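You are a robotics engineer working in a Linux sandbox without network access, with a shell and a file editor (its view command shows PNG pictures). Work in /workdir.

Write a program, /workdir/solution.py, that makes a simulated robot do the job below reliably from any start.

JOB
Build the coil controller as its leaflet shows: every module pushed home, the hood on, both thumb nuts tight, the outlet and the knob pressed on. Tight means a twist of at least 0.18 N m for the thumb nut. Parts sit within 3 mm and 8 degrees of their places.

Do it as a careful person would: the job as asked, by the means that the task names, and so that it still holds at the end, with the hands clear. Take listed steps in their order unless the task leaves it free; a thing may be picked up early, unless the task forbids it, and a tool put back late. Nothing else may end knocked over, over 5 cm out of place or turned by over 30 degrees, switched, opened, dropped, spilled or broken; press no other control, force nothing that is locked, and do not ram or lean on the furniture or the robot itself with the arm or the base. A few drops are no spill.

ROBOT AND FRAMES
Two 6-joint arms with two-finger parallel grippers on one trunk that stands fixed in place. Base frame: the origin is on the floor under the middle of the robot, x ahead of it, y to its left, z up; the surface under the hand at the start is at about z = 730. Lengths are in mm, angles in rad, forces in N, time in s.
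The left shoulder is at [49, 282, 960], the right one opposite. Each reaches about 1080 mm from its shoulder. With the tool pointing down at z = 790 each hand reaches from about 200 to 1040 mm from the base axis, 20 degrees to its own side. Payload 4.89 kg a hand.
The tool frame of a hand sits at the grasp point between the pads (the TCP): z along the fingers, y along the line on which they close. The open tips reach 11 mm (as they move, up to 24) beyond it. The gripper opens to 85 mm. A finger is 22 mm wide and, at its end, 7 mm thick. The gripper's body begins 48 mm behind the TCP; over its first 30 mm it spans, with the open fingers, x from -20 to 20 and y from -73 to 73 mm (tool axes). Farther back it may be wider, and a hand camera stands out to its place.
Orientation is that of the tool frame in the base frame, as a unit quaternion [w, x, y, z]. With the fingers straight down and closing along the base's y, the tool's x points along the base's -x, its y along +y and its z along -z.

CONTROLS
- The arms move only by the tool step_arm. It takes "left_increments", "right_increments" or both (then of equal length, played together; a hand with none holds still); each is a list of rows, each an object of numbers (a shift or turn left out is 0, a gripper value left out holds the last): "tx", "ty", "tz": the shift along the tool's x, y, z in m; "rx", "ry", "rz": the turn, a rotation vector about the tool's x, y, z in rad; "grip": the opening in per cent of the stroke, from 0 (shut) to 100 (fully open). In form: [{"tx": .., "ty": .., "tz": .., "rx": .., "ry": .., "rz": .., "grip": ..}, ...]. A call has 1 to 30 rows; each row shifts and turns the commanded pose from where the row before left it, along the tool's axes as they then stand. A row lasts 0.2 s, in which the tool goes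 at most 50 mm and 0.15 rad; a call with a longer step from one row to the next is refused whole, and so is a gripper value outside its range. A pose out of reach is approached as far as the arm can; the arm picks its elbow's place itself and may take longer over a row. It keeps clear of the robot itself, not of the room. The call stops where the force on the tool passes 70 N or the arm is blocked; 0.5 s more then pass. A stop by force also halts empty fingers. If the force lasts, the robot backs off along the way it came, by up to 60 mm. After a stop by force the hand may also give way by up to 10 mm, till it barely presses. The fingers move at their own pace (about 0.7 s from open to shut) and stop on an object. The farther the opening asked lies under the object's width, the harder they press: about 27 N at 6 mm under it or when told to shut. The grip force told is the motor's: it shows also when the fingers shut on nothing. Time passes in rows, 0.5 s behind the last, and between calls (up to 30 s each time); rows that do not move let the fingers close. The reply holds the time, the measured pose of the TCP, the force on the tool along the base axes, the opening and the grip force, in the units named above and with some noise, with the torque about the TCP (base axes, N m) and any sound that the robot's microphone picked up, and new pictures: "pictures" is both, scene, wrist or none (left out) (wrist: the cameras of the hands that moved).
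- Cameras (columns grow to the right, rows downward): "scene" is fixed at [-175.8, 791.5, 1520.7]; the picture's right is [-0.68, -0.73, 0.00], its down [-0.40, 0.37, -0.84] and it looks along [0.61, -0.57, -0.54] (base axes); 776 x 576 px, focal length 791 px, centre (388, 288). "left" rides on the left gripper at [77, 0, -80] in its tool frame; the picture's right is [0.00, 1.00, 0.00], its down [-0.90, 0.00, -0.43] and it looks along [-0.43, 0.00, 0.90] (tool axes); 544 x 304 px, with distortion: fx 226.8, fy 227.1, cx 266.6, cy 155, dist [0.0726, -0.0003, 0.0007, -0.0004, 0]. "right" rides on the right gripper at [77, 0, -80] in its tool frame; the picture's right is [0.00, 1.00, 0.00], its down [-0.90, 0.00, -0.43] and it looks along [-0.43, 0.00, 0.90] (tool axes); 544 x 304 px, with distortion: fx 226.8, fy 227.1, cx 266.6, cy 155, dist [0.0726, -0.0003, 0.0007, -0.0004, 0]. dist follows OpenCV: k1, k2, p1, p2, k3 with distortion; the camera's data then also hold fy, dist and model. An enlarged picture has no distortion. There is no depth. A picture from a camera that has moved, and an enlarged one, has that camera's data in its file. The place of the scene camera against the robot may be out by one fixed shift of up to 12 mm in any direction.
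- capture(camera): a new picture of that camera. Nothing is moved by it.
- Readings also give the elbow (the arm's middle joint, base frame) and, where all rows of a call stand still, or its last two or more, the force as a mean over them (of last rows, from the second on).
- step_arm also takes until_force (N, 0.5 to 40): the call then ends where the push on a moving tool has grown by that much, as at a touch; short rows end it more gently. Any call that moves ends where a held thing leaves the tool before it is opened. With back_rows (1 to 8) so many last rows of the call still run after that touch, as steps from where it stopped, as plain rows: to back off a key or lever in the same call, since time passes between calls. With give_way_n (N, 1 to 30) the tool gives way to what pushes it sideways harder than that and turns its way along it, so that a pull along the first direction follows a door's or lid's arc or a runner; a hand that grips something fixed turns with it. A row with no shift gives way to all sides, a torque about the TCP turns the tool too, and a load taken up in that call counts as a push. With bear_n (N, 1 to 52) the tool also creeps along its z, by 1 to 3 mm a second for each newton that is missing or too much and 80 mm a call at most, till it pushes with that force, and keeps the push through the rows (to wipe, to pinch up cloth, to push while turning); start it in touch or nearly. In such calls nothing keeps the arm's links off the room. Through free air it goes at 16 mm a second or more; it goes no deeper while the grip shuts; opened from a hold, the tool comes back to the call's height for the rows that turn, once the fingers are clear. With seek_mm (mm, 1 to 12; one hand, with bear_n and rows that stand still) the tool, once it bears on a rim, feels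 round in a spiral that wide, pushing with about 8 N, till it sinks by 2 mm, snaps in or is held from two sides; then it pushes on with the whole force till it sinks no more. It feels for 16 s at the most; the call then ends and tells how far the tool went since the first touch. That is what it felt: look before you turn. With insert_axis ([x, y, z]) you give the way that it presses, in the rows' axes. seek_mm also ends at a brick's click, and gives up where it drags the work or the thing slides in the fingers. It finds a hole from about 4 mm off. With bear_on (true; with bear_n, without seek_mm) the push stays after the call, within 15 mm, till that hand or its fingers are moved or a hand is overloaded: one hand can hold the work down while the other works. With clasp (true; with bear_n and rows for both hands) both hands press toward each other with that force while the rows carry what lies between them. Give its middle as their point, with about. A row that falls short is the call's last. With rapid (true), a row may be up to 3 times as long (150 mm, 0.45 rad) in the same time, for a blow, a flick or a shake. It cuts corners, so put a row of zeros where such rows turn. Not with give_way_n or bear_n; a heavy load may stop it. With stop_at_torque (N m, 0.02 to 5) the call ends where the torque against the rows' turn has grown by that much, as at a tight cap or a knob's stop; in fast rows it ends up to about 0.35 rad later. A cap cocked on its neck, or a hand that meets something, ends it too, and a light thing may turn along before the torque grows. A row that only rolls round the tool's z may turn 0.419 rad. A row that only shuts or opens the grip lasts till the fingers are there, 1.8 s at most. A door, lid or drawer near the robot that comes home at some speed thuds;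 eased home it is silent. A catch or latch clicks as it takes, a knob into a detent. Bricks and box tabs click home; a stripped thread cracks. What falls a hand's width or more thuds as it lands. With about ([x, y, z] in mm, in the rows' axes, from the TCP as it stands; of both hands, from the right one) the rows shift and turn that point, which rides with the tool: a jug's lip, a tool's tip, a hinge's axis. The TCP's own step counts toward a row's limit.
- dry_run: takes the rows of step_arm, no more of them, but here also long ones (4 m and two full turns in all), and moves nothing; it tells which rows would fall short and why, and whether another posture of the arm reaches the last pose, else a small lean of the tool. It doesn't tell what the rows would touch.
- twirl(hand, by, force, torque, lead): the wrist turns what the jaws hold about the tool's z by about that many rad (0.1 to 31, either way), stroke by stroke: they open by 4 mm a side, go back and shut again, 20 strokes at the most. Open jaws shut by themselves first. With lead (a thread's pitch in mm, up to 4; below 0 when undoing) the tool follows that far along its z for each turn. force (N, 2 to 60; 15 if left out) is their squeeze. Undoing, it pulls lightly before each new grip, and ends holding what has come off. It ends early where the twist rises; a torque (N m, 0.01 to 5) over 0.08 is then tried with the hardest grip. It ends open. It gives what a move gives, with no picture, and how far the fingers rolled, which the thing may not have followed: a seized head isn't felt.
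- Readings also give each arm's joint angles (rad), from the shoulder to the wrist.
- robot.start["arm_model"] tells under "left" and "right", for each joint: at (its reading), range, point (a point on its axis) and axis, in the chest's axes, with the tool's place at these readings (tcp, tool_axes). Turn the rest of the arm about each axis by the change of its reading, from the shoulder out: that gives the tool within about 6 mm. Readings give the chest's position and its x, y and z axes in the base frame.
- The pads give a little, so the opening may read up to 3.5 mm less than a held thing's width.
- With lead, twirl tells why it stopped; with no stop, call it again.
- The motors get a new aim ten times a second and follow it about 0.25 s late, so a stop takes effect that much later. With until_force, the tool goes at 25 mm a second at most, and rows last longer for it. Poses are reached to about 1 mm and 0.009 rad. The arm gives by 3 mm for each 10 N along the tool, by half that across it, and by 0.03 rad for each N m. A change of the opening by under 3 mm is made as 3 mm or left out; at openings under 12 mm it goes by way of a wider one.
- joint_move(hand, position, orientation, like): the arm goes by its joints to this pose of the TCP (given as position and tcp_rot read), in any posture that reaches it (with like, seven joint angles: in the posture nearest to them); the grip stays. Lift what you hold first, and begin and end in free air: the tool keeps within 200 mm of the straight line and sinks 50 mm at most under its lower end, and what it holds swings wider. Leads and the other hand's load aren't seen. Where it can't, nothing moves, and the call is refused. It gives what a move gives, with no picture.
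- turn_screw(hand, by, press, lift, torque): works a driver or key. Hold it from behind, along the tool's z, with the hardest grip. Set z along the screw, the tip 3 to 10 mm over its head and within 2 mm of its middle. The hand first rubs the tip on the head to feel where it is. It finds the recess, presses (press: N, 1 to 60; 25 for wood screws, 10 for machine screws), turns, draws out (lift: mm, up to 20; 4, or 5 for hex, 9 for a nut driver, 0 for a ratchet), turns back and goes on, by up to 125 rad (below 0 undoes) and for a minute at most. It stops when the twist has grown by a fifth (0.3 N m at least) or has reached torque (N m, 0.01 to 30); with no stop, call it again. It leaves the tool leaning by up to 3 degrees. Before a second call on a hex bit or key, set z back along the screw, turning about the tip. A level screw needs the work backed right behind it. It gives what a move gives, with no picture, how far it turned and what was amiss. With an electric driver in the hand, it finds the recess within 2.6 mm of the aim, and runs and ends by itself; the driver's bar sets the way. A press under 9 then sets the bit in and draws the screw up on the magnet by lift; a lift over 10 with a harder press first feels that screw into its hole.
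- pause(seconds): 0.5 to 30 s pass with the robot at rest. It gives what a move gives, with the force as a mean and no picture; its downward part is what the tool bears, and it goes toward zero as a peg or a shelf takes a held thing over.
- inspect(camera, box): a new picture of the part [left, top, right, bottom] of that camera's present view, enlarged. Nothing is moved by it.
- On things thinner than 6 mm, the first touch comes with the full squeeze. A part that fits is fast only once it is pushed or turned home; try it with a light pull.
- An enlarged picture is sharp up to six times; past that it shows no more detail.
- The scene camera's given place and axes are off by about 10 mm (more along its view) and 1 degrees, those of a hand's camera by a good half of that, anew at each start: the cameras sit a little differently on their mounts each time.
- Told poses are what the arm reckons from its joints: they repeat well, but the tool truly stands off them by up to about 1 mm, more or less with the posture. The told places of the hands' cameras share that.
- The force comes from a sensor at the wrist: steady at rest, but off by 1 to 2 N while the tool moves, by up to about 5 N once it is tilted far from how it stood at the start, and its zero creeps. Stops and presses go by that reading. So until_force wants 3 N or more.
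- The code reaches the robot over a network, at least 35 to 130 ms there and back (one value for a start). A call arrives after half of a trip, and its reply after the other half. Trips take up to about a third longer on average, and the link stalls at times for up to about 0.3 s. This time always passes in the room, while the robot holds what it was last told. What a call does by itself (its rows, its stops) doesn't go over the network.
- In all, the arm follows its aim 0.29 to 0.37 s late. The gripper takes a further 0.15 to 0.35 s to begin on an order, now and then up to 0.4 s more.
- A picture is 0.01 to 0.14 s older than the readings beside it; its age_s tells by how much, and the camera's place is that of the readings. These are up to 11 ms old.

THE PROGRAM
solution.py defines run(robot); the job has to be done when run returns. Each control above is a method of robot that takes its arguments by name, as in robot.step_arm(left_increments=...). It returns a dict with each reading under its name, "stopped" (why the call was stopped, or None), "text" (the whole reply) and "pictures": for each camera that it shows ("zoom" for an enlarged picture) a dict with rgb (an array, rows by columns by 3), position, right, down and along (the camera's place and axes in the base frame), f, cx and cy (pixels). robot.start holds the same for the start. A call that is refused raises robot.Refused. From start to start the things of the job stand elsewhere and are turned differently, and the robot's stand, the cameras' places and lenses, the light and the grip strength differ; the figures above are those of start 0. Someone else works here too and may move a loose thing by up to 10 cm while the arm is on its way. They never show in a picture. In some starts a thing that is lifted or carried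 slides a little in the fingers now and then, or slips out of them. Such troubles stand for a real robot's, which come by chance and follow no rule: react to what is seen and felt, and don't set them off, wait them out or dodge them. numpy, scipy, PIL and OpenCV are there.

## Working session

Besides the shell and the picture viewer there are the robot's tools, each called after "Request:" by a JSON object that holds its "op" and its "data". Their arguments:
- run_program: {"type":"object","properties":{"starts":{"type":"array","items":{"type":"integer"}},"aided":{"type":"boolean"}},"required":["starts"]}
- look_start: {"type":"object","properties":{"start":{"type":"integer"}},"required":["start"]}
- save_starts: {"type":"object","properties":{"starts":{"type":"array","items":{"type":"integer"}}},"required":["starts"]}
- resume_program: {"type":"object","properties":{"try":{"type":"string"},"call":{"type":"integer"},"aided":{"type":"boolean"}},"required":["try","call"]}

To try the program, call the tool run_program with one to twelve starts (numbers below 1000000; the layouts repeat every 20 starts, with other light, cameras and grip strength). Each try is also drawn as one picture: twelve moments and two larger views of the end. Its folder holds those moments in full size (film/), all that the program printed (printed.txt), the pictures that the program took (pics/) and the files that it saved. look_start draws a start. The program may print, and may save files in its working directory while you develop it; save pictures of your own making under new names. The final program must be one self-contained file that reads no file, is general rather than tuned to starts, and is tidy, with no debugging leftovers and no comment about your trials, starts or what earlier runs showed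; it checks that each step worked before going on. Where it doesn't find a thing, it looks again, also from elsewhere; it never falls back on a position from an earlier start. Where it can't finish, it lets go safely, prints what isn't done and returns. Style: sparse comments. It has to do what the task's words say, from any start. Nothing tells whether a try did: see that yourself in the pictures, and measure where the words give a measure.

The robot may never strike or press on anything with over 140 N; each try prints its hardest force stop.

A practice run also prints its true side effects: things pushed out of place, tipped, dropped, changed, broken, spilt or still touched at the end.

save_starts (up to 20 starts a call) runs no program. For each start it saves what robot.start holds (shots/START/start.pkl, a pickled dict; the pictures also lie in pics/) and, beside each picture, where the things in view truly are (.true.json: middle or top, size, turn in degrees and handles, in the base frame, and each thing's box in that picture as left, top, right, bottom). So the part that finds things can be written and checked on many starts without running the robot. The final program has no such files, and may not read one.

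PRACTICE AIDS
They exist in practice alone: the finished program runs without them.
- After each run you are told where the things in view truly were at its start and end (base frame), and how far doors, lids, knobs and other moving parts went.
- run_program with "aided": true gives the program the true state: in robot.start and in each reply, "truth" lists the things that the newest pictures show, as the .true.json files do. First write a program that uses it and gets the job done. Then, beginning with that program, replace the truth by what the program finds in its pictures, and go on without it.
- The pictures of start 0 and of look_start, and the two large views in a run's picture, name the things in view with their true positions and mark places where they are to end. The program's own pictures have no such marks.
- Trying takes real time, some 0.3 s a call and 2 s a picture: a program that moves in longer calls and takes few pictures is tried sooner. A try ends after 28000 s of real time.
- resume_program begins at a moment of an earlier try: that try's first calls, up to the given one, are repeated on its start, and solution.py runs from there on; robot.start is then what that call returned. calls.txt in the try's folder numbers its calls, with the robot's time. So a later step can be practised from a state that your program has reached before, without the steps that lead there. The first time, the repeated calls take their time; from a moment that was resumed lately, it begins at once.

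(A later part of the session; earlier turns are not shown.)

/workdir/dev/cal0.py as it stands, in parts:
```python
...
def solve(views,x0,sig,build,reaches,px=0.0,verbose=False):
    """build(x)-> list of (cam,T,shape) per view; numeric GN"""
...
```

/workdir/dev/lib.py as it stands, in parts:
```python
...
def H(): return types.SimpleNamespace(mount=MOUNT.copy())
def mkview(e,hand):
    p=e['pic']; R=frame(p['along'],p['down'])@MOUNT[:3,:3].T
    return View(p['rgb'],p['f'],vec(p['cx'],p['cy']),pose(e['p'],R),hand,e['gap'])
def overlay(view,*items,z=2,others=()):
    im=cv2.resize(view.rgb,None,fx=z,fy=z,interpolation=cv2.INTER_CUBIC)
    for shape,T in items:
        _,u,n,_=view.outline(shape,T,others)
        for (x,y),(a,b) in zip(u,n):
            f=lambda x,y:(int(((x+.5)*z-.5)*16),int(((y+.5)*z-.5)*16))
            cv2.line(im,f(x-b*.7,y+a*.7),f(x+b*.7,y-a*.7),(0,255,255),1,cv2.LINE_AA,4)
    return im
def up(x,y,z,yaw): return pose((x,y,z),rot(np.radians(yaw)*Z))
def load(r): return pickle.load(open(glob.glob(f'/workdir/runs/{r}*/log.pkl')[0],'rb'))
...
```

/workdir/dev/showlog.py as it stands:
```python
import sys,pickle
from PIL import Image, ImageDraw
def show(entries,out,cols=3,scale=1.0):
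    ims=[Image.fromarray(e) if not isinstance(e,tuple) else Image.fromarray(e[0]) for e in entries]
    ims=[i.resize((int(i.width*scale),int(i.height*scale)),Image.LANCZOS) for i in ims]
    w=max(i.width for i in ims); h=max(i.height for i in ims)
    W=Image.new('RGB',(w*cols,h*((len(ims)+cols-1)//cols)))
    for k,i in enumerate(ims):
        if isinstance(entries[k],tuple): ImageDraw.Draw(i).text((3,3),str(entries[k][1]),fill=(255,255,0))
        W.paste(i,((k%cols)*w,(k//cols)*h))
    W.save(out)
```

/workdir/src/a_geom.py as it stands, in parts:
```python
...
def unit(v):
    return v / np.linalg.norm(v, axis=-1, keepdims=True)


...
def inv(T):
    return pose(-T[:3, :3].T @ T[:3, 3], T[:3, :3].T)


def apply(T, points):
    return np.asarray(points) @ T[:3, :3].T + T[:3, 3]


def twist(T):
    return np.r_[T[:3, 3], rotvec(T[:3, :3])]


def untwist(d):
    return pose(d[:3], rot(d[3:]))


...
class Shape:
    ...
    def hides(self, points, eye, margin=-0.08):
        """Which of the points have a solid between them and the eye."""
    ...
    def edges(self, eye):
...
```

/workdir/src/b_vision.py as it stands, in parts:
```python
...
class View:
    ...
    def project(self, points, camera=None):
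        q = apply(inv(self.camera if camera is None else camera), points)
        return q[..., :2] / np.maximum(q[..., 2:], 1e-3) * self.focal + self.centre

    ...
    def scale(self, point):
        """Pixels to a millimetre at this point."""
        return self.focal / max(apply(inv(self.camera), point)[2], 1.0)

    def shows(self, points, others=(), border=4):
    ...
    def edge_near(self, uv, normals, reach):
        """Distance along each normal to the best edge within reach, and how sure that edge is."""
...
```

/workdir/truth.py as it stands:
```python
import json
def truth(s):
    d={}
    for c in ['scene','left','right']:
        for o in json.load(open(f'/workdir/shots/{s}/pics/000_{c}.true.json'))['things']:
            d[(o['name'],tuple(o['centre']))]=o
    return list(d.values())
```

```bash
cd /workdir; cat solution.py; cat dev/cal2.py; ls pics start0/pics runs/007_start4; python3 -c "
import pickle
d=pickle.load(open('shots/0/start.pkl','rb'))
print(d.keys()); print(d['text']); import json; print(json.dumps(d['arm_model']))
from truth import truth
for o in truth(0): print({k:v for k,v in o.items() if k!='box'})
"
```

```text
import sys; sys.path.insert(0,'/workdir/dev')
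from y import *
def run(robot):
    L=Arm(robot,'left'); R=Arm(robot,'right')
    def job(src,dst,h,w,offs):
        zt=h-16+23.5   # TCP above the module's base
        L.go(down((*src,746+zt+40),np.pi/2),grip=w+14,still=2)
        L.go(down((*src,746+zt),np.pi/2),still=2,step=15); L.fine(L.aim)
        L.grip(0); G=inv(L.T)@pose((*src,746))
        L.go(down((*src,746+zt+20),np.pi/2),step=5,still=2)
        L.go(down((*src,860),np.pi/2),down((*dst,860),np.pi/2),still=2)
        L.zoom(apply(L.T,(0,0,25)),110,'held')
        for ox,oy in offs:
            T=pose((dst[0]+ox,dst[1]+oy,751))@inv(G); T[:3,:3]=down((0,0,0),np.pi/2)[:3,:3]
            L.go(shift(z=13)@T,still=2); L.fine(L.aim)
            o=L.go(shift(z=-1)@T,until_force=4,step=1.5,rel=True)
            log('  TOUCH',ox,oy,'base z',apply(L.T@G,(0,0,0))-[*dst,751],L.f,o['left_moment'],extra(o))
            if (ox,oy)!=offs[-1]: L.go(shift(z=13)@T,step=5,still=2)
        for f in (6,10,15,20,25,30):
            o=L.take(robot.step_arm(left_increments=[{'tx':0.}]*8,bear_n=f))
            log('  BEAR',f,apply(L.T@G,(0,0,0))-[*dst,751],L.f,L.gap,extra(o))
        L.grip(w+10); L.zoom(apply(L.T,(0,0,25)),110,'seated')
        L.go(down((*dst,860),np.pi/2),still=2)
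        L.zoom((*dst,770),110,'seated')
    job((608,375),(691,122),31,28,[(0,2),(0,1.5),(0,1),(1.5,0),(1,0),(0,0.5),(0,0)])
    job((668,385),(628,134),30,20,[(0,1.5),(0,1),(1,0),(0,0.5),(0,0)])
    save()
import sys; sys.path.insert(0,'/workdir/dev')
from cal0 import *
from functools import lru_cache
M0=np.array([[0,1,0],[-.9022,0,-.4312],[-.4312,0,.9022]]).T
def cam(e):
    C=told(e['pic']); C[:3,3]=e['p']+C[:3,:3]@M0.T@vec(77,0,-80.5); return C
class S(Shape):
    def line(self,a,b,tag=0):
        a,b=vec(*a),vec(*b); t=np.linspace(.15,.85,8); return self.add(a+t[:,None]*(b-a),unit(b-a),tag)
    def ring(self,x,y,r,z,tag=0):
        a=np.linspace(0,2*np.pi,24,endpoint=False); c,s=np.cos(a),np.sin(a); return self.add(np.c_[x+r*c,y+r*s,z+0*a],np.c_[-s,c,0*a],tag)
    def cylinder(self,x,y,r,z0,z1,**k):
        super().cylinder(x,y,r,z0,z1,**k)
        if k.get('edges',True): a=self.sides[-1]; self.sides[-1]=(a[0],a[1],a[2],np.linspace(z0+1.2,z1-1.2,6),a[4])
        return self
def chassis():
    s=S().rect(0,0,140,104,9.6); zt=20.8
    for x,y,w,d in [(56,-30,14.7,14.7),(29,-30,19.8,13.8),(-12,-30,43.7,9.4),(-54,-30,20.6,17.6),(47,33,25.8,21.8),(8,33,31.8,21.8),(-42,33,43.8,21.8)]:
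        s.box(x,y,w,d,9.6,zt,edges=False).rect(x,y,w,d,zt)
    s.ring(56,-30,4,zt).rect(29,-30,11.8,4.3,zt).rect(-12,-30,33.1,3,zt)
    for x,y,p,r in [(-54,-30,10,1.9),(47,33,13,2.3),(8,33,19,2.5),(-42,33,28,2.5)]:
        s.ring(x-p/2,y,r,zt).ring(x+p/2,y,r,zt)
    return s
CH=chassis()
def calib(L,hand,c):
    es=[e for e in L if e['tag']=='chassis' and e['hand']==hand]
    T0=pose((*c,730),rot(-np.pi/2*Z))
    build=lambda x:[(cam(e)@untwist(x[:6]),T0@untwist(x[6:]),CH) for e in es]
    x=solve([e['pic'] for e in es],np.zeros(12),[5,5,5,.02,.02,.02,3,3,.1,0,0,.01],build,[16,16,12,10,7,5,3,2])
    print(hand,x); return untwist(x[:6]),T0@untwist(x[6:])
A=pickle.load(open('/workdir/runs/005_start4/log.pkl','rb'));B=pickle.load(open('/workdir/runs/005_start5/log.pkl','rb'))
def fitgeo(sets,G,mk,name,reaches=(14,10,8,6,4,3,2),psig=(2,2,2,.05,.05,.05)):
    """sets: list of (entries,E,T0)"""
    names=list(G); n=len(sets)
    shp=lru_cache(4)(lambda t: mk(**dict(zip(names,t))))
    def build(x):
        s=shp(tuple(x[6*n:]))
        return [(cam(e)@E,T0@untwist(x[6*k:6*k+6]),s) for k,(es,E,T0) in enumerate(sets) for e in es]
    views=[e['pic'] for es,_,_ in sets for e in es]
    x=np.r_[np.zeros(6*n),[G[k][0] for k in names]]
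    x=solve(views,x,np.r_[list(psig)*n,np.zeros(len(G))],build,reaches[:3])
    x=solve(views,x,np.r_[list(psig)*n,[G[k][1] for k in names]],build,reaches)
    print(name,{k:round(float(v),2) for k,v in zip(names,x[6*n:])},[twist(T0@untwist(x[6*k:6*k+6]))[:3].round(1).tolist() for k,(_,_,T0) in enumerate(sets)])
    return [overlay(v,*b) for v,b in zip(views,build(x))]
def sel(L,n): return [e for e in L if e['tag']==n]
def up(x,y,z,yaw): return pose((x,y,z),rot(np.radians(yaw)*Z))
def lying(c,pinhead,h,roll=0):
    d=vec(np.cos(np.radians(pinhead)),np.sin(np.radians(pinhead)),0)
    R=frame(-d,Z)@rot(roll*Z); return pose(vec(*c)+d*(h/2-4.5),R)
if __name__=='__main__':
    EA,_=calib(A,'left',(658,80)); EB,_=calib(B,'left',(708,30)); RA,_=calib(A,'right',(658,80)); RB,_=calib(B,'right',(708,30))
    pickle.dump((EA,EB,RA,RB),open('/tmp/E.pkl','wb'))
    def twopin(w,d,h,p,r,l): return S().box(0,0,w,d,0,h).cylinder(-p/2,0,r,-l,0,rims=(1,0)).cylinder(p/2,0,r,-l,0,rims=(1,0))
    ims=[]
    ims+=fitgeo([(sel(A,'power module'),EA,up(608,375,746,-90))],dict(w=(48,1),d=(28,1),h=(31,1),p=(28,0),r=(2,0),l=(9,0)),twopin,'power')[:1]
    ims+=fitgeo([(sel(A,'heat sink'),EA,lying((543,230,743),2,32))],dict(w=(34,1),d=(26,1),h=(32,1),p=(19,1),r=(2,1),l=(9,1)),twopin,'sink')[::3]
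    ims+=fitgeo([(sel(A,'relay'),EA,up(728,305,746,-90)),(sel(B,'relay'),EB,lying((851,207,742),172,30))],dict(w=(26,1),d=(24,1),h=(30,1),p=(13,1),r=(2,1),l=(9,1)),twopin,'relay')[4:5]
    def probe(w,d,h,tw,td,l): return S().box(0,0,w,d,0,h).box(0,0,tw,td,-l,0)
    ims+=fitgeo([(sel(A,'probe module'),EA,lying((727,211,737),160,26))],dict(w=(20,1),d=(15,1),h=(26,1),tw=(11,1),td=(3.5,1),l=(9,1)),probe,'probe')[1:2]
    def card(w,d,h,tw,td,l,cw,cd,z0,z1,kx,kw,kd,k0,k1):
        s=S().box(0,0,w,d,0,h).box(0,0,tw,td,-l,0).box(0,0,cw,cd,z0,z1)
        for x in (-kx,0,kx): s.box(x,0,kw,kd,k0,k1)
        return s
    ims+=fitgeo([(sel(A,'control card'),EA,lying((787,261,736),181,33))],dict(w=(46,1),d=(2,.3),h=(33,1),tw=(32,1),td=(2,.3),l=(9,1),cw=(26,1),cd=(12,.5),z0=(14,1),z1=(31,1),kx=(14,1),kw=(8,1),kd=(5,1),k0=(4,1),k1=(10,1)),card,'card')[::2]
    def fuse(r,h,pr,l): return S().cylinder(0,0,r,0,h).cylinder(0,0,pr,-l,0,rims=(1,0))
    ims+=fitgeo([(sel(A,'plug-in fuse'),EA,lying((672,435,737),190,22))],dict(r=(7.5,1),h=(22,1),pr=(3.5,1),l=(9,1)),fuse,'fuse')[::3]
    def cap(r,h,tr): return S().cylinder(0,0,r,0,h).ring(0,0,tr,h)
    ims+=fitgeo([(sel(A,'capacitor'),EA,up(668,385,746,0))],dict(r=(10,1),h=(30,1),tr=(8.7,1)),cap,'cap')[1:2]
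    show([i[:,180:908] for i in ims],'/tmp/a.png',4,0.55)
pics:

runs/007_start4:
calls.txt
film
film.png
log.pkl
log.txt
pics
printed.txt
solution.py

start0/pics:
000_left.json
000_left.png
000_right.json
000_right.png
000_scene.json
000_scene.png
dict_keys(['stopped', 'text', 'time_s', 'left_position', 'left_tcp_rot', 'left_force', 'left_moment', 'left_finger_gap', 'left_gripper_force', 'left_joint angles', 'left_elbow', 'right_position', 'right_tcp_rot', 'right_force', 'right_moment', 'right_finger_gap', 'right_gripper_force', 'right_joint angles', 'right_elbow', 'chest position', 'chest axes', 'pictures', 'arm_model'])
time_s: 0.0
left_position: [587.0, 243.7, 991.9]
left_tcp_rot: [0.0, 0.0, 1.0, 0.0]
left_force: [0.0, 0.0, 0.0]
left_moment: [0.0, 0.0, 0.0]
left_finger_gap: 85.2
left_gripper_force: 0.1
left_joint angles: [0.079, 0.178, 0.0, 1.772, 1.948, 1.571, 0.079]
left_elbow: [133.8, 407.0, 1377.7]
right_position: [507.6, -237.8, 1054.4]
right_tcp_rot: [0.0, 0.0, 1.0, 0.0]
right_force: [0.0, 0.0, 0.0]
right_moment: [0.0, 0.0, 0.0]
right_finger_gap: 85.2
right_gripper_force: 0.1
right_joint angles: [0.106, -0.04, 0.0, 1.84, 1.798, 1.571, 0.106]
right_elbow: [41.9, -414.9, 1385.0]
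chest position: [-0.0, 0.0, 959.9]
chest axes: [[1.0, 0.0, 0.0], [0.0, 1.0, 0.0], [0.0, 0.0, 1.0]]
{"left": {"at": [0.07906, 0.1775, 0.0, 1.77064, 1.94761, 1.57045, 0.07941], "range": [[-2.96706, 2.96706], [-1.65806, 1.95477], [0.0, 0.0], [0.03491, 2.86234], [-1.15192, 4.76475], [-2.96706, 2.96706], [-3.05433, 3.05433]], "point": [[60.0, 420.0, 0.0], [49.1, 282.4, 0.0], [49.1, 282.4, 0.0], [134.2, 407.1, 418.3], [497.5, 378.3, 273.9], [487.5, 251.7, 273.9], [587.1, 243.7, 173.8]], "axis": [[0.0, 0.0, -1.0], [0.079, 0.9969, 0.0], [0.0, 0.0, 0.0], [0.079, 0.9969, 0.0], [-0.079, -0.9969, 0.0], [0.9969, -0.079, -0.0005], [0.0006, 0.0004, 1.0]], "slides": [false, false, false, false, false, false, false], "tcp": [587.0, 243.7, 31.8], "tool_axes": [[-1.0, -0.0002, 0.0006], [-0.0002, 1.0, -0.0004], [-0.0006, -0.0004, -1.0]]}, "right": {"at": [0.10577, -0.04102, 0.0, 1.83923, 1.79856, 1.57097, 0.10577], "range": [[-2.96706, 2.96706], [-1.65806, 1.95477], [0.0, 0.0], [0.03491, 2.86234], [-1.15192, 4.76475], [-2.96706, 2.96706], [-3.05433, 3.05433]], "point": [[60.0, -420.0, 0.0], [45.4, -282.8, 0.0], [45.4, -282.8, 0.0], [41.9, -414.9, 424.6], [421.7, -374.5, 336.3], [408.3, -248.2, 336.3], [507.8, -237.7, 236.3]], "axis": [[0.0, 0.0, 1.0], [-0.1057, 0.9944, 0.0], [0.0, 0.0, 0.0], [-0.1057, 0.9944, 0.0], [0.1057, -0.9944, 0.0], [-0.9944, -0.1057, -0.0003], [0.0004, -0.0001, -1.0]], "slides": [false, false, false, false, false, false, false], "tcp": [507.8, -237.7, 94.3], "tool_axes": [[-1.0, -0.0001, -0.0004], [-0.0001, 1.0, -0.0001], [0.0004, -0.0001, -1.0]]}}
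{'name': 'controller hood', 'centre': [656.0, -237.0, 779.0], 'size': [180.0, 130.0, 80.0], 'yaw': -86.0, 'tilt': 0, 'foot_top_z': [739.0, 819.0]}
{'name': 'power module', 'centre': [558.0, 325.0, 757.0], 'size': [48.0, 28.0, 40.0], 'yaw': -90.0, 'tilt': 0, 'foot_top_z': [737.0, 777.0]}
{'name': 'heat sink', 'centre': [618.0, 267.0, 757.0], 'size': [34.0, 26.0, 41.0], 'yaw': -90.0, 'tilt': 0, 'foot_top_z': [737.0, 778.0]}
{'name': 'relay', 'centre': [678.0, 255.0, 756.0], 'size': [26.0, 24.0, 39.0], 'yaw': -90.0, 'tilt': 0, 'foot_top_z': [737.0, 776.0]}
{'name': 'capacitor', 'centre': [509.0, 199.0, 740.0], 'size': [20.0, 20.0, 39.0], 'yaw': 72.0, 'tilt': 90, 'foot_top_z': [730.0, 750.0]}
{'name': 'control card', 'centre': [648.0, 364.0, 752.0], 'size': [46.0, 12.0, 42.0], 'yaw': -19.0, 'tilt': 90, 'foot_top_z': [746.0, 758.0]}
{'name': 'probe module', 'centre': [736.0, 121.0, 737.0], 'size': [20.0, 15.0, 35.0], 'yaw': -79.0, 'tilt': 90, 'foot_top_z': [730.0, 745.0]}
{'name': 'plug-in fuse', 'centre': [582.0, 164.0, 737.0], 'size': [15.0, 15.0, 31.0], 'yaw': -37.0, 'tilt': 90, 'foot_top_z': [730.0, 745.0]}
{'name': 'thumb nut', 'centre': [560.0, -111.0, 739.0], 'size': [26.0, 26.0, 18.0], 'yaw': -68.0, 'tilt': 0, 'foot_top_z': [730.0, 748.0]}
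{'name': 'thumb nut', 'centre': [530.0, -220.0, 743.0], 'size': [26.0, 26.0, 18.0], 'yaw': 94.0, 'tilt': 0, 'foot_top_z': [734.0, 752.0]}
{'name': 'coil outlet', 'centre': [533.0, -268.0, 745.0], 'size': [25.0, 25.0, 22.0], 'yaw': -86.0, 'tilt': 0, 'foot_top_z': [734.0, 756.0]}
{'name': 'heat knob', 'centre': [537.0, -316.0, 744.0], 'size': [30.0, 30.0, 20.0], 'yaw': -86.0, 'tilt': 0, 'foot_top_z': [734.0, 754.0]}
{'name': 'module block', 'centre': [618.0, 275.0, 738.0], 'size': [190.0, 180.0, 16.0], 'yaw': -90.0, 'tilt': 0, 'foot_top_z': [730.0, 746.0]}
{'name': 'controller chassis', 'centre': [608.0, 30.0, 770.0], 'size': [186.0, 136.0, 81.0], 'yaw': -90.0, 'tilt': 0, 'foot_top_z': [730.0, 811.0]}
{'name': 'hood mat', 'centre': [616.0, -240.0, 734.0], 'size': [210.0, 240.0, 9.0], 'yaw': -86.0, 'tilt': 0, 'foot_top_z': [730.0, 739.0]}
{'name': 'controller leaflet', 'centre': [867.0, 37.0, 863.0], 'size': [420.0, 193.0, 265.0], 'yaw': -90.0, 'tilt': 0, 'foot_top_z': [730.0, 995.0]}
```

View /workdir/start0/pics/000_scene.png

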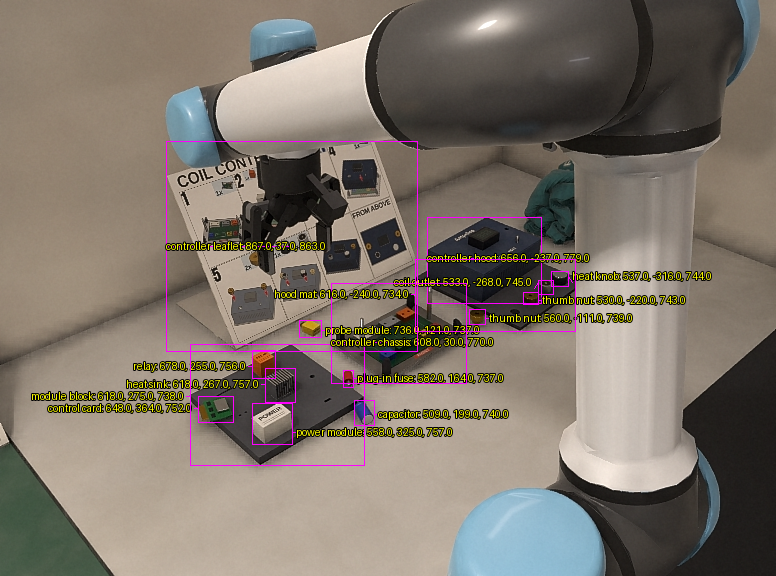

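```bash
cd /workdir; cat > /tmp/t.py <<'E'
import sys; sys.path.insert(0,'/workdir/dev')
from lib import *
for r in ('005_start4','005_start5'):
    L=load(r)
    print(r,[(i,e['tag'],e['hand'][0]) for i,e in enumerate(L)])
L=load('005_start4')
show([(e['pic']['rgb'],f"{i} {e['tag']}") for i,e in enumerate(L) if e['hand']=='right' and e['tag']!='chassis'],'/tmp/a.png',4,0.75)
from truth import truth
E
cd /workdir; PYTHONPATH=/workdir python3 /tmp/t.py; python3 -c "
from truth import truth
for s in (4,5):
  for o in truth(s): print(s,{k:v for k,v in o.items() if k!='box'})
"
```

```text
4 {'name': 'controller hood', 'centre': [726.0, -270.0, 778.0], 'size': [180.0, 130.0, 80.0], 'yaw': -5.0, 'tilt': 4, 'foot_top_z': [730.0, 826.0]}
4 {'name': 'power module', 'centre': [608.0, 375.0, 757.0], 'size': [48.0, 28.0, 40.0], 'yaw': -90.0, 'tilt': 0, 'foot_top_z': [737.0, 777.0]}
4 {'name': 'heat sink', 'centre': [543.0, 230.0, 743.0], 'size': [34.0, 26.0, 41.0], 'yaw': -88.0, 'tilt': 90, 'foot_top_z': [730.0, 756.0]}
4 {'name': 'relay', 'centre': [728.0, 305.0, 756.0], 'size': [26.0, 24.0, 39.0], 'yaw': -90.0, 'tilt': 0, 'foot_top_z': [737.0, 776.0]}
4 {'name': 'capacitor', 'centre': [668.0, 385.0, 756.0], 'size': [20.0, 20.0, 39.0], 'yaw': -90.0, 'tilt': 0, 'foot_top_z': [737.0, 776.0]}
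4 {'name': 'control card', 'centre': [787.0, 261.0, 736.0], 'size': [46.0, 12.0, 42.0], 'yaw': -89.0, 'tilt': 90, 'foot_top_z': [730.0, 742.0]}
4 {'name': 'probe module', 'centre': [727.0, 211.0, 737.0], 'size': [20.0, 15.0, 35.0], 'yaw': 70.0, 'tilt': 90, 'foot_top_z': [730.0, 745.0]}
4 {'name': 'plug-in fuse', 'centre': [672.0, 435.0, 737.0], 'size': [15.0, 15.0, 31.0], 'yaw': 10.0, 'tilt': 90, 'foot_top_z': [730.0, 745.0]}
4 {'name': 'thumb nut', 'centre': [589.0, -128.0, 743.0], 'size': [26.0, 26.0, 18.0], 'yaw': 89.0, 'tilt': 0, 'foot_top_z': [734.0, 752.0]}
4 {'name': 'thumb nut', 'centre': [588.0, -174.0, 743.0], 'size': [26.0, 26.0, 18.0], 'yaw': 89.0, 'tilt': 0, 'foot_top_z': [734.0, 752.0]}
4 {'name': 'coil outlet', 'centre': [587.0, -222.0, 745.0], 'size': [25.0, 25.0, 22.0], 'yaw': -91.0, 'tilt': 0, 'foot_top_z': [734.0, 756.0]}
4 {'name': 'heat knob', 'centre': [586.0, -270.0, 744.0], 'size': [30.0, 30.0, 20.0], 'yaw': -91.0, 'tilt': 0, 'foot_top_z': [734.0, 754.0]}
4 {'name': 'hood mat', 'centre': [672.0, -202.0, 734.0], 'size': [210.0, 240.0, 9.0], 'yaw': -91.0, 'tilt': 0, 'foot_top_z': [730.0, 739.0]}
4 {'name': 'module block', 'centre': [668.0, 325.0, 738.0], 'size': [190.0, 180.0, 16.0], 'yaw': -90.0, 'tilt': 0, 'foot_top_z': [730.0, 746.0]}
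4 {'name': 'controller chassis', 'centre': [658.0, 80.0, 770.0], 'size': [186.0, 136.0, 81.0], 'yaw': -90.0, 'tilt': 0, 'foot_top_z': [730.0, 811.0]}
4 {'name': 'teal t-shirt', 'centre': [701.0, -482.0, 774.0], 'corners': [[553.0, -417.0, 737.0], [600.0, -567.0, 732.0], [776.0, -545.0, 791.0], [772.0, -392.0, 733.0]], 'top_z': 874.0, 'own_corners': [[693.0, -388.0, 733.0], [720.0, -492.0, 732.0], [572.0, -401.0, 742.0], [760.0, -413.0, 731.0]], 'lies_open': 0.12, 'neck': [669.0, -592.0, 734.0]}
5 {'name': 'controller hood', 'centre': [766.0, -270.0, 779.0], 'size': [180.0, 130.0, 80.0], 'yaw': 108.0, 'tilt': 0, 'foot_top_z': [739.0, 819.0]}
5 {'name': 'power module', 'centre': [609.0, 306.0, 746.0], 'size': [48.0, 28.0, 40.0], 'yaw': -107.0, 'tilt': 97, 'foot_top_z': [730.0, 763.0]}
5 {'name': 'heat sink', 'centre': [718.0, 267.0, 757.0], 'size': [34.0, 26.0, 41.0], 'yaw': -90.0, 'tilt': 0, 'foot_top_z': [737.0, 778.0]}
5 {'name': 'relay', 'centre': [851.0, 207.0, 742.0], 'size': [26.0, 24.0, 39.0], 'yaw': -98.0, 'tilt': 90, 'foot_top_z': [730.0, 754.0]}
5 {'name': 'capacitor', 'centre': [529.0, 240.0, 740.0], 'size': [20.0, 20.0, 39.0], 'yaw': 93.0, 'tilt': 90, 'foot_top_z': [730.0, 750.0]}
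5 {'name': 'control card', 'centre': [778.0, 325.0, 758.0], 'size': [46.0, 12.0, 42.0], 'yaw': -90.0, 'tilt': 0, 'foot_top_z': [737.0, 779.0]}
5 {'name': 'probe module', 'centre': [658.0, 225.0, 754.0], 'size': [20.0, 15.0, 35.0], 'yaw': -90.0, 'tilt': 0, 'foot_top_z': [737.0, 772.0]}
5 {'name': 'plug-in fuse', 'centre': [718.0, 207.0, 752.0], 'size': [15.0, 15.0, 31.0], 'yaw': -90.0, 'tilt': 0, 'foot_top_z': [737.0, 768.0]}
5 {'name': 'thumb nut', 'centre': [734.0, -117.0, 739.0], 'size': [26.0, 26.0, 18.0], 'yaw': -138.0, 'tilt': 3, 'foot_top_z': [729.0, 750.0]}
5 {'name': 'thumb nut', 'centre': [642.0, -203.0, 743.0], 'size': [26.0, 26.0, 18.0], 'yaw': 89.0, 'tilt': 0, 'foot_top_z': [734.0, 752.0]}
5 {'name': 'coil outlet', 'centre': [641.0, -251.0, 745.0], 'size': [25.0, 25.0, 22.0], 'yaw': -91.0, 'tilt': 0, 'foot_top_z': [734.0, 756.0]}
5 {'name': 'heat knob', 'centre': [639.0, -299.0, 744.0], 'size': [30.0, 30.0, 20.0], 'yaw': -91.0, 'tilt': 0, 'foot_top_z': [734.0, 754.0]}
5 {'name': 'hood mat', 'centre': [726.0, -231.0, 734.0], 'size': [210.0, 240.0, 9.0], 'yaw': -91.0, 'tilt': 0, 'foot_top_z': [730.0, 739.0]}
5 {'name': 'module block', 'centre': [718.0, 275.0, 738.0], 'size': [190.0, 180.0, 16.0], 'yaw': -90.0, 'tilt': 0, 'foot_top_z': [730.0, 746.0]}
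5 {'name': 'controller chassis', 'centre': [708.0, 30.0, 770.0], 'size': [186.0, 136.0, 81.0], 'yaw': -90.0, 'tilt': 0, 'foot_top_z': [730.0, 811.0]}
5 {'name': 'teal t-shirt', 'centre': [751.0, -532.0, 774.0], 'corners': [[603.0, -467.0, 737.0], [650.0, -617.0, 732.0], [826.0, -595.0, 791.0], [822.0, -442.0, 733.0]], 'top_z': 874.0, 'own_corners': [[743.0, -438.0, 733.0], [770.0, -542.0, 732.0], [622.0, -451.0, 742.0], [810.0, -463.0, 731.0]], 'lies_open': 0.12, 'neck': [719.0, -642.0, 734.0]}Traceback (most recent call last):
  File "/tmp/t.py", line 2, in <module>
    from lib import *
  File "/workdir/dev/lib.py", line 3, in <module>
    exec(compile(''.join(open(f).read()+'\n\n' for f in sorted(glob.glob('/workdir/src/*.py'))),'src','exec'))
    ~~~~^^^^^^^^^^^^^^^^^^^^^^^^^^^^^^^^^^^^^^^^^^^^^^^^^^^^^^^^^^^^^^^^^^^^^^^^^^^^^^^^^^^^^^^^^^^^^^^^^^^^^^
  File "src", line 3, in <module>
ModuleNotFoundError: No module named 'cv2'
```

View /tmp/a.png

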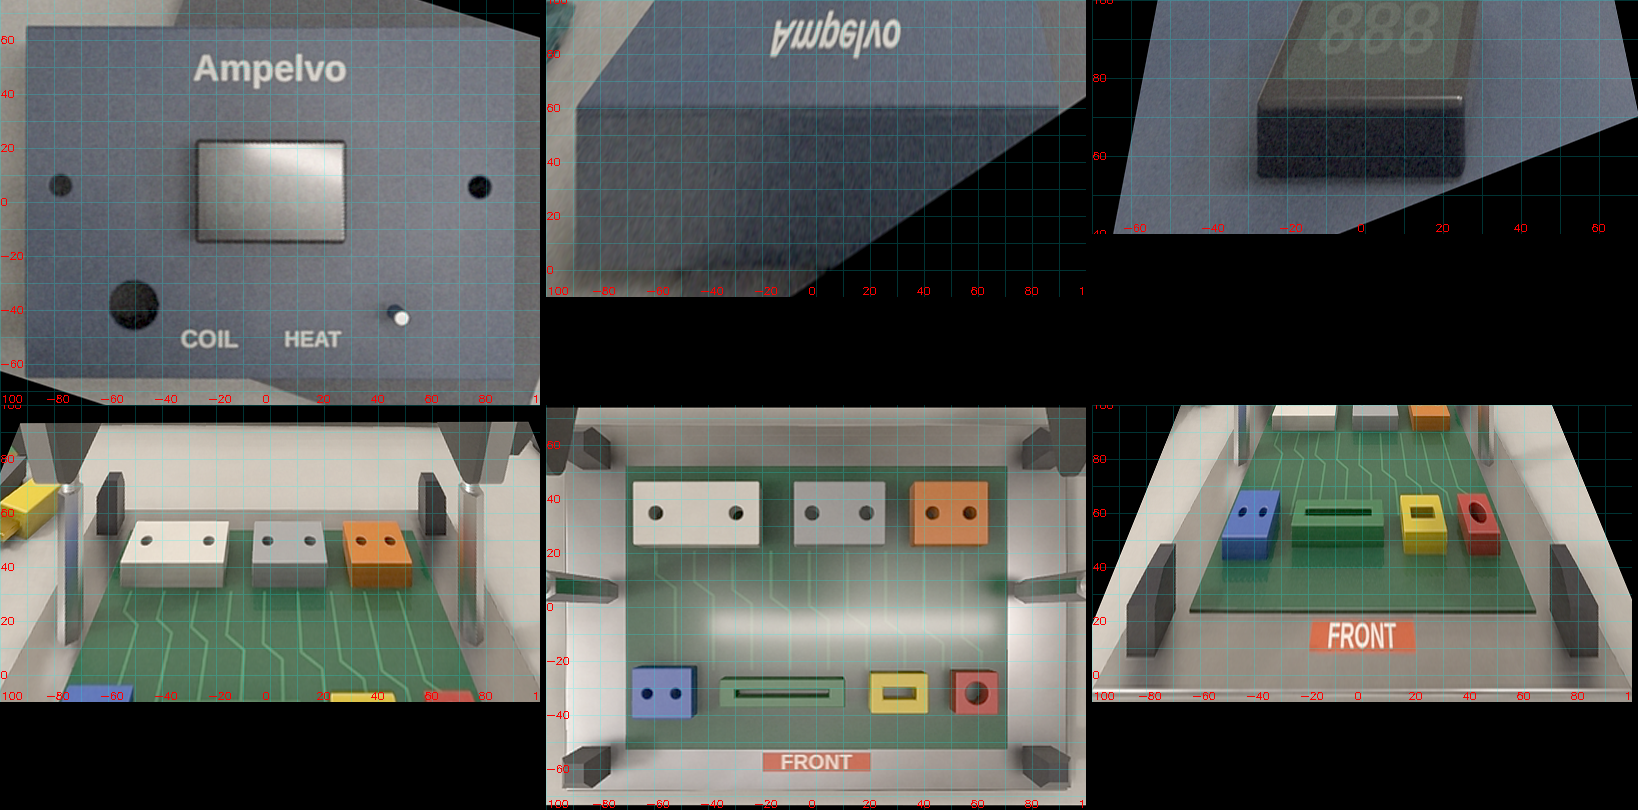

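```bash
cd /workdir; echo $PYTHONPATH; sed -i '$d' /tmp/t.py; python3 /tmp/t.py
```

```text
005_start4 [(0, 'chassis', 'l'), (1, 'chassis', 'l'), (2, 'chassis', 'l'), (3, 'chassis', 'l'), (4, 'power module', 'l'), (5, 'power module', 'l'), (6, 'power module', 'l'), (7, 'power module', 'l'), (8, 'heat sink', 'l'), (9, 'heat sink', 'l'), (10, 'heat sink', 'l'), (11, 'heat sink', 'l'), (12, 'relay', 'l'), (13, 'relay', 'l'), (14, 'relay', 'l'), (15, 'relay', 'l'), (16, 'capacitor', 'l'), (17, 'capacitor', 'l'), (18, 'capacitor', 'l'), (19, 'capacitor', 'l'), (20, 'control card', 'l'), (21, 'control card', 'l'), (22, 'control card', 'l'), (23, 'control card', 'l'), (24, 'probe module', 'l'), (25, 'probe module', 'l'), (26, 'probe module', 'l'), (27, 'probe module', 'l'), (28, 'plug-in fuse', 'l'), (29, 'plug-in fuse', 'l'), (30, 'plug-in fuse', 'l'), (31, 'plug-in fuse', 'l'), (32, 'chassis', 'r'), (33, 'chassis', 'r'), (34, 'chassis', 'r'), (35, 'chassis', 'r'), (36, 'thumb nut', 'r'), (37, 'thumb nut', 'r'), (38, 'coil outlet', 'r'), (39, 'coil outlet', 'r'), (40, 'heat knob', 'r'), (41, 'heat knob', 'r'), (42, 'hood', 'r'), (43, 'hood', 'r'), (44, 'hood', 'r'), (45, 'hood', 'r'), (46, 'hood', 'r'), (47, 'hood', 'r'), (48, 'hood', 'r'), (49, 'hood', 'r')]
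005_start5 [(0, 'chassis', 'l'), (1, 'chassis', 'l'), (2, 'chassis', 'l'), (3, 'chassis', 'l'), (4, 'power module', 'l'), (5, 'power module', 'l'), (6, 'power module', 'l'), (7, 'power module', 'l'), (8, 'heat sink', 'l'), (9, 'heat sink', 'l'), (10, 'heat sink', 'l'), (11, 'heat sink', 'l'), (12, 'relay', 'l'), (13, 'relay', 'l'), (14, 'relay', 'l'), (15, 'relay', 'l'), (16, 'capacitor', 'l'), (17, 'capacitor', 'l'), (18, 'capacitor', 'l'), (19, 'capacitor', 'l'), (20, 'control card', 'l'), (21, 'control card', 'l'), (22, 'control card', 'l'), (23, 'control card', 'l'), (24, 'probe module', 'l'), (25, 'probe module', 'l'), (26, 'probe module', 'l'), (27, 'probe module', 'l'), (28, 'plug-in fuse', 'l'), (29, 'plug-in fuse', 'l'), (30, 'plug-in fuse', 'l'), (31, 'plug-in fuse', 'l'), (32, 'chassis', 'r'), (33, 'chassis', 'r'), (34, 'chassis', 'r'), (35, 'chassis', 'r'), (36, 'thumb nut', 'r'), (37, 'thumb nut', 'r'), (38, 'coil outlet', 'r'), (39, 'coil outlet', 'r'), (40, 'heat knob', 'r'), (41, 'heat knob', 'r'), (42, 'hood', 'r'), (43, 'hood', 'r'), (44, 'hood', 'r'), (45, 'hood', 'r'), (46, 'hood', 'r'), (47, 'hood', 'r'), (48, 'hood', 'r'), (49, 'hood', 'r')]
```

View /tmp/a.png

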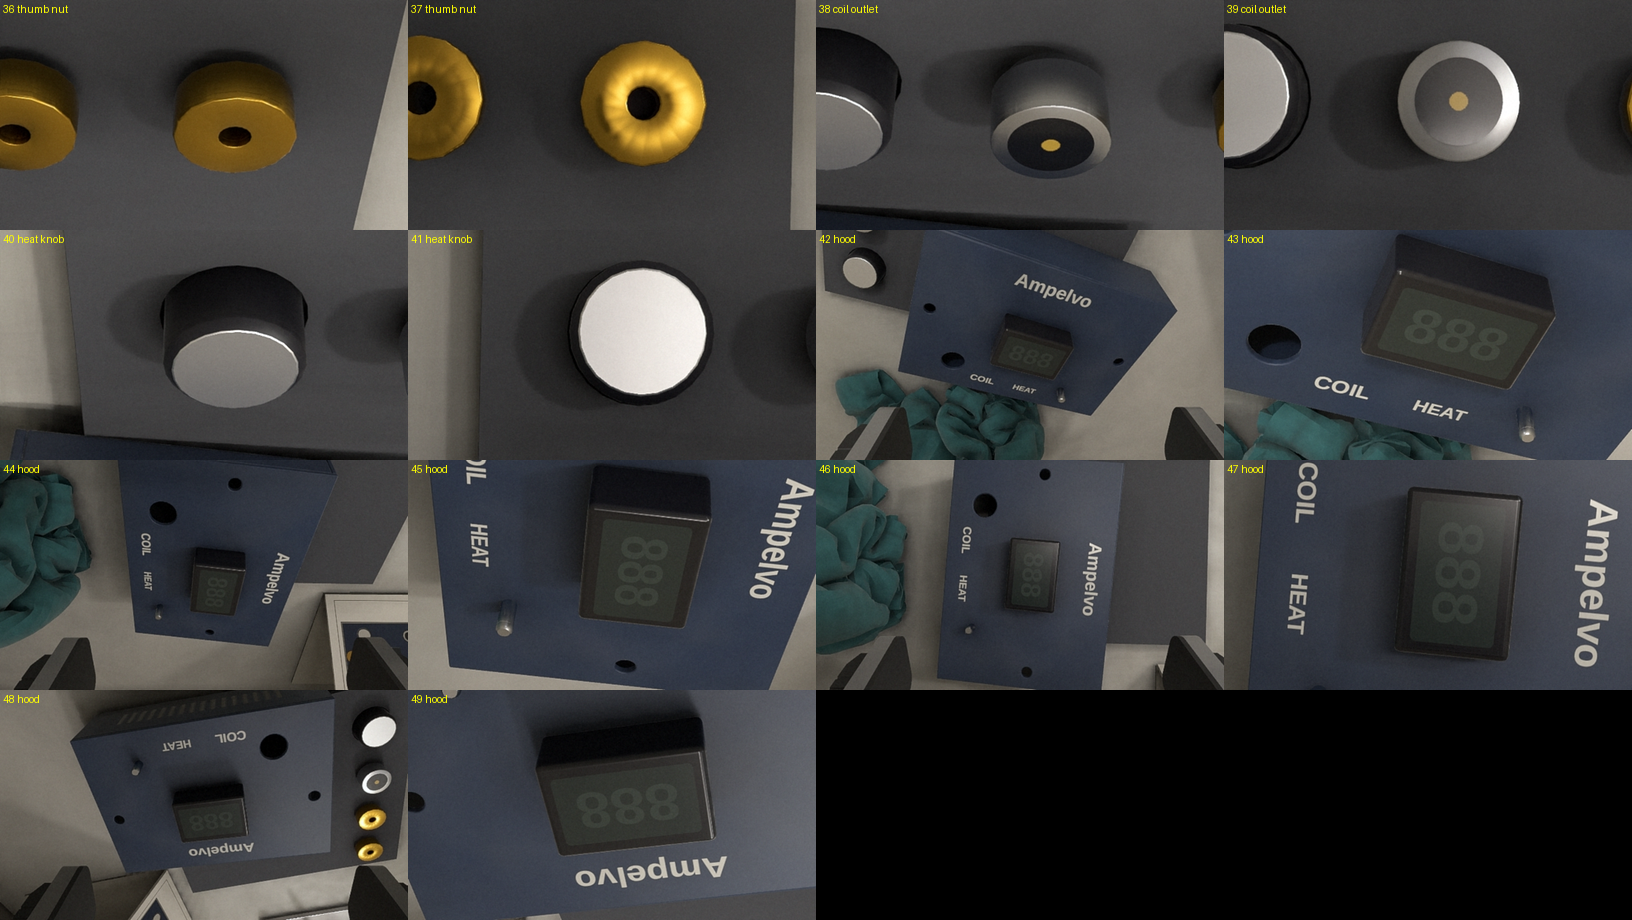

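```bash
cd /workdir; cat dev/cal0.py | head -70; cat > /tmp/t.py <<'E'
import sys; sys.path.insert(0,'/workdir/dev')
from lib import *
from functools import lru_cache
M=pickle.load(open('/tmp/mounts.pkl','rb')); print({k:(twist(inv(MOUNT)@v[0]),twist(v[1])) for k,v in M.items()})
E
python3 /tmp/t.py
```

```text
import sys,pickle; sys.path.insert(0,'/workdir/src'); sys.path.insert(0,'/workdir/dev')
from a_geom import *
from showlog import show
np.set_printoptions(suppress=True,precision=3,linewidth=170)
def told(pic):
    z=unit(pic['along']); x=unit(pic['right']-z*(pic['right']@z))
    return pose(pic['position'],np.c_[x,np.cross(z,x),z])
def proj(pic,C,P):
    q=apply(inv(C),P); return q[:,:2]/q[:,2:]*pic['f']+[pic['cx'],pic['cy']]
def measure(img,u,t,reach):
    n=np.c_[-t[:,1],t[:,0]]
    s=np.arange(-reach-2,reach+2.01,0.5)
    prof=0
    for k in (-2,-1,0,1,2):
        m=(u[:,None]+s[None,:,None]*n[:,None]+k*t[:,None]).astype(np.float32)
        prof=prof+cv2.remap(img,m[...,0],m[...,1],cv2.INTER_LINEAR,borderMode=cv2.BORDER_REPLICATE)/5
    g=np.linalg.norm(prof[:,2:]-prof[:,:-2],axis=2); s=s[1:-1]
    peak=(g[:,1:-1]>=g[:,2:])&(g[:,1:-1]>g[:,:-2])
    k=np.argmax(g[:,1:-1]*peak*np.exp(-0.5*(s[1:-1]/reach)**2),1)+1; i=np.arange(len(u))
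    a,b,c=g[i,k-1],g[i,k],g[i,k+1]
    d=s[k]+0.5*np.clip(0.5*(a-c)/np.minimum(a-2*b+c,-1e-6),-1,1)
    return n,d,b
def overlay(pic,C,T,shape):
    P,_,_=shape.edges(apply(inv(T),C[:3,3])); u=proj(pic,C,apply(T,P))
    im=cv2.resize(pic['rgb'],None,fx=2,fy=2,interpolation=cv2.INTER_CUBIC)
    for x,y in u: cv2.circle(im,(int((x*2+.5)*16),int((y*2+.5)*16)),14,(0,255,255),-1,cv2.LINE_AA,4)
    return im
def solve(views,x0,sig,build,reaches,px=0.0,verbose=False):
    """build(x)-> list of (cam,T,shape) per view; numeric GN"""
    x=np.array(x0,float); x0=x.copy(); sig=np.array(sig,float)
    imgs=[cv2.GaussianBlur(v['rgb'].astype(np.float32),(0,0),0.7) for v in views]
    for reach in reaches:
        B=build(x); obs=[]
        def allpts(sh,eye):
            h=sh.hides; sh.hides=lambda p,e:np.zeros(len(p),bool); P,Tn,_=sh.edges(eye); del sh.hides; return P,Tn
        for v,img,(C,T,sh) in zip(views,imgs,B):
            eye=apply(inv(T),C[:3,3]); P,Tn=allpts(sh,eye); vis=~sh.hides(P,eye)
            u=proj(v,C,apply(T,P))+px; t=proj(v,C,apply(T,P+0.1*Tn))+px-u; t=unit(t)
            vis&=(u[:,0]>6)&(u[:,0]<537)&(u[:,1]>6)&(u[:,1]<300)
            if vis.sum()==0: obs.append(None); continue
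            n,d,g=measure(img,u[vis],t[vis],reach)
            obs.append((vis,n,(u[vis]*n).sum(1)+d,g/(g+8)))
        def res(x):
            out=[]
            for v,o,(C,T,sh) in zip(views,obs,build(x)):
                if o is None: out.append(np.zeros(0)); continue
                P,_=allpts(sh,apply(inv(T),C[:3,3]))
                if len(P)!=len(o[0]): return None
                out.append(((proj(v,C,apply(T,P[o[0]]))+px)*o[1]).sum(1)-o[2])
            return out
        r0l=res(x); r0=np.concatenate(r0l); w0=np.concatenate([o[3] for o in obs if o is not None])
        J=np.zeros((len(r0),len(x)))
        for k in range(len(x)):
            if sig[k]==0: continue
            for e in (sig[k]*1e-4,-sig[k]*1e-4):
                y=x.copy(); y[k]+=e; r=res(y)
                if r is not None: J[:,k]=(np.concatenate(r)-r0)/e; break
        dx=np.zeros(len(x)); Pw=1/np.maximum(sig,1e-9)**2
        for it in range(8):
            r=r0+J@dx; w=w0/(1+(r/max(0.5,reach/4))**2)**2
            dx=-np.linalg.solve(J.T@(J*w[:,None])+np.diag(Pw),J.T@(w*r0)+Pw*(x-x0))
        x+=dx
        if verbose: print(reach,np.median(np.abs(r)).round(3),[float(np.median(np.abs(a)).round(2)) for a in r0l if len(a)])
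    return x
{('004_start4', 'left'): (array([-1.339, -0.104,  3.217, -0.004, -0.001, -0.004]), array([658.074,  80.222, 729.307,  -0.002,  -0.001,  -1.568])), ('005_start4', 'left'): (array([-1.351, -0.016,  3.169, -0.003, -0.002, -0.003]), array([657.965,  80.139, 729.311,  -0.002,  -0.001,  -1.569])), ('005_start4', 'right'): (array([-5.507,  3.346,  7.179,  0.005, -0.003,  0.002]), array([657.525,  80.301, 729.932,  -0.001,  -0.002,  -1.571])), ('005_start5', 'left'): (array([ 4.321,  1.912,  3.064, -0.003, -0.004,  0.002]), array([707.704,  30.218, 731.089,  -0.   ,  -0.001,  -1.572])), ('005_start5', 'right'): (array([-0.815,  2.602,  7.858,  0.005,  0.02 , -0.005]), array([708.031,  30.015, 730.401,  -0.001,  -0.001,  -1.571]))}
```

```bash
cd /workdir; cat > dev/geo.py <<'E'
import sys; sys.path.insert(0,'/workdir/dev')
from lib import *
from functools import lru_cache
class S(Shape):
    def line(self,a,b,tag=0):
        a,b=vec(*a),vec(*b); t=np.linspace(.12,.88,10); return self.add(a+t[:,None]*(b-a),unit(b-a),tag)
    def ring(self,x,y,r,z,tag=0):
        a=np.linspace(0,2*np.pi,24,endpoint=False); c,s=np.cos(a),np.sin(a); return self.add(np.c_[x+r*c,y+r*s,z+0*a],np.c_[-s,c,0*a],tag)
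    def cylinder(self,x,y,r,z0,z1,**k):
        super().cylinder(x,y,r,z0,z1,**k)
        if k.get('edges',True): a=self.sides[-1]; self.sides[-1]=(a[0],a[1],a[2],np.linspace(z0+1.2,z1-1.2,6),a[4])
        return self
def allpts(sh,eye):
    h=sh.hides; sh.hides=lambda p,e:np.zeros(len(p),bool); P,Tn,_=sh.edges(eye); del sh.hides; return P,Tn
def fitgeo(sets,G,mk,reaches=(2.5,2,1.5,1,.7,.5,.4),psig=(3,3,3,.05,.05,.05)):
    names=list(G); n=len(sets)
    shp=lru_cache(64)(lambda t: mk(**dict(zip(names,t))))
    def build(x):
        s=shp(tuple(x[6*n:])); return [(v,T0@untwist(x[6*k:6*k+6]),s) for k,(vs,T0) in enumerate(sets) for v in vs]
    x=np.r_[np.zeros(6*n),[G[k][0] for k in names]]; x0=x.copy(); sig=np.r_[list(psig)*n,[G[k][1] for k in names]]
    for reach in reaches:
        obs=[]
        for v,T,sh in build(x):
            eye=apply(inv(T),v.eye); P,Tn=allpts(sh,eye); vis=~sh.hides(P,eye)&v.shows(apply(T,P))
            u=v.project(apply(T,P)); t=unit(v.project(apply(T,P+.1*Tn))-u)[vis]; nn=np.c_[-t[:,1],t[:,0]]
            if not vis.any(): obs.append(None); continue
            r=max(2,reach*v.scale(T[:3,3])); d,w=v.edge_near(u[vis],nn,r)
            obs.append((vis,nn,(u[vis]*nn).sum(1)+d,w,np.full(len(w),max(.7,r/3))))
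        def res(x):
            out=[]
            for o,(v,T,sh) in zip(obs,build(x)):
                if o is None: continue
                P,_=allpts(sh,apply(inv(T),v.eye))
                if len(P)!=len(o[0]): return None
                out.append((v.project(apply(T,P[o[0]]))*o[1]).sum(1)-o[2])
            return np.concatenate(out)
        r0=res(x); w0=np.concatenate([o[3] for o in obs if o]); wd=np.concatenate([o[4] for o in obs if o]); J=np.zeros((len(r0),len(x)))
        for k in range(len(x)):
            if sig[k]:
                for e in (sig[k]*1e-4,-sig[k]*1e-4):
                    y=x.copy(); y[k]+=e; r=res(y)
                    if r is not None: J[:,k]=(r-r0)/e; break
        dx=np.zeros(len(x)); Pw=1/np.maximum(sig,1e-9)**2
        for it in range(8):
            r=r0+J@dx; w=w0/(1+(r/wd)**2)**2/wd**2
            dx=-np.linalg.solve(J.T@(J*w[:,None])+np.diag(Pw),J.T@(w*r0)+Pw*(x-x0))
        x+=dx
    print({k:round(float(v),2) for k,v in zip(names,x[6*n:])},[twist(T0@untwist(x[6*k:6*k+6])).round(3).tolist() for k,(_,T0) in enumerate(sets)])
    return [overlay(v,(s,T)) for v,T,s in build(x)]
M=pickle.load(open('/tmp/mounts.pkl','rb'))
def views(run,hand,tag):
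    h=H(); h.mount=M[run,hand][0]
    return [mkview(e,h) for e in load(run) if e['hand']==hand and e['tag']==tag]
E
cat > /tmp/t.py <<'E'
import sys; sys.path.insert(0,'/workdir/dev')
from geo import *
def hood(zt,bx,by,bw,bd,bz,sx,sy,sr,ox,oy,orr,kx,ky,kr,kz):
    s=S().box(0,0,180,130,0,zt).box(bx,by,bw,bd,zt,bz).ring(-sx,sy,sr,zt).ring(sx,sy,sr,zt).ring(ox,oy,orr,zt).cylinder(kx,ky,kr,zt,kz)
    return s
G=dict(zt=(60,.01),bx=(0,1),by=(4,2),bw=(50,2),bd=(34,2),bz=(80,2),sx=(78,1),sy=(6,1),sr=(4.2,1),ox=(-50,1),oy=(-38,1),orr=(9,1),kx=(46,1),ky=(-40,1),kr=(3,1),kz=(72,2))
A=views('005_start4','right','hood'); B=views('005_start5','right','hood')
h0=hood(**{k:v[0] for k,v in G.items()})
TA=up(726,-270,738,-5); TB=up(766,-270,739,108)
TA=fit(h0,TA,A[::2],(8,6,5,4,3,2,1,1),loose=(9,9,9,.1,.1,.1)); TB=fit(h0,TB,B[::2],(4,3,2,1,1))
print(twist(TA),twist(TB))
ims=fitgeo([(A,TA),(B,TB)],G,hood)
show(ims[:6]+ims[8:14],'/tmp/a.png',3,0.5)
E
python3 /tmp/t.py
```

```text
[ 724.651 -267.201  737.03     0.055    0.042   -0.095] [ 766.21  -269.808  738.657    0.001   -0.001    1.88 ]
{'zt': 60.0, 'bx': 0.07, 'by': 4.12, 'bw': 50.89, 'bd': 34.79, 'bz': 79.22, 'sx': 77.0, 'sy': 6.29, 'sr': 4.08, 'ox': -50.01, 'oy': -37.83, 'orr': 9.16, 'kx': 46.21, 'ky': -39.71, 'kr': 2.54, 'kz': 72.78} [[724.198, -266.636, 737.686, 0.066, 0.042, -0.091], [766.091, -269.975, 739.084, -0.0, 0.005, 1.88]]
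```

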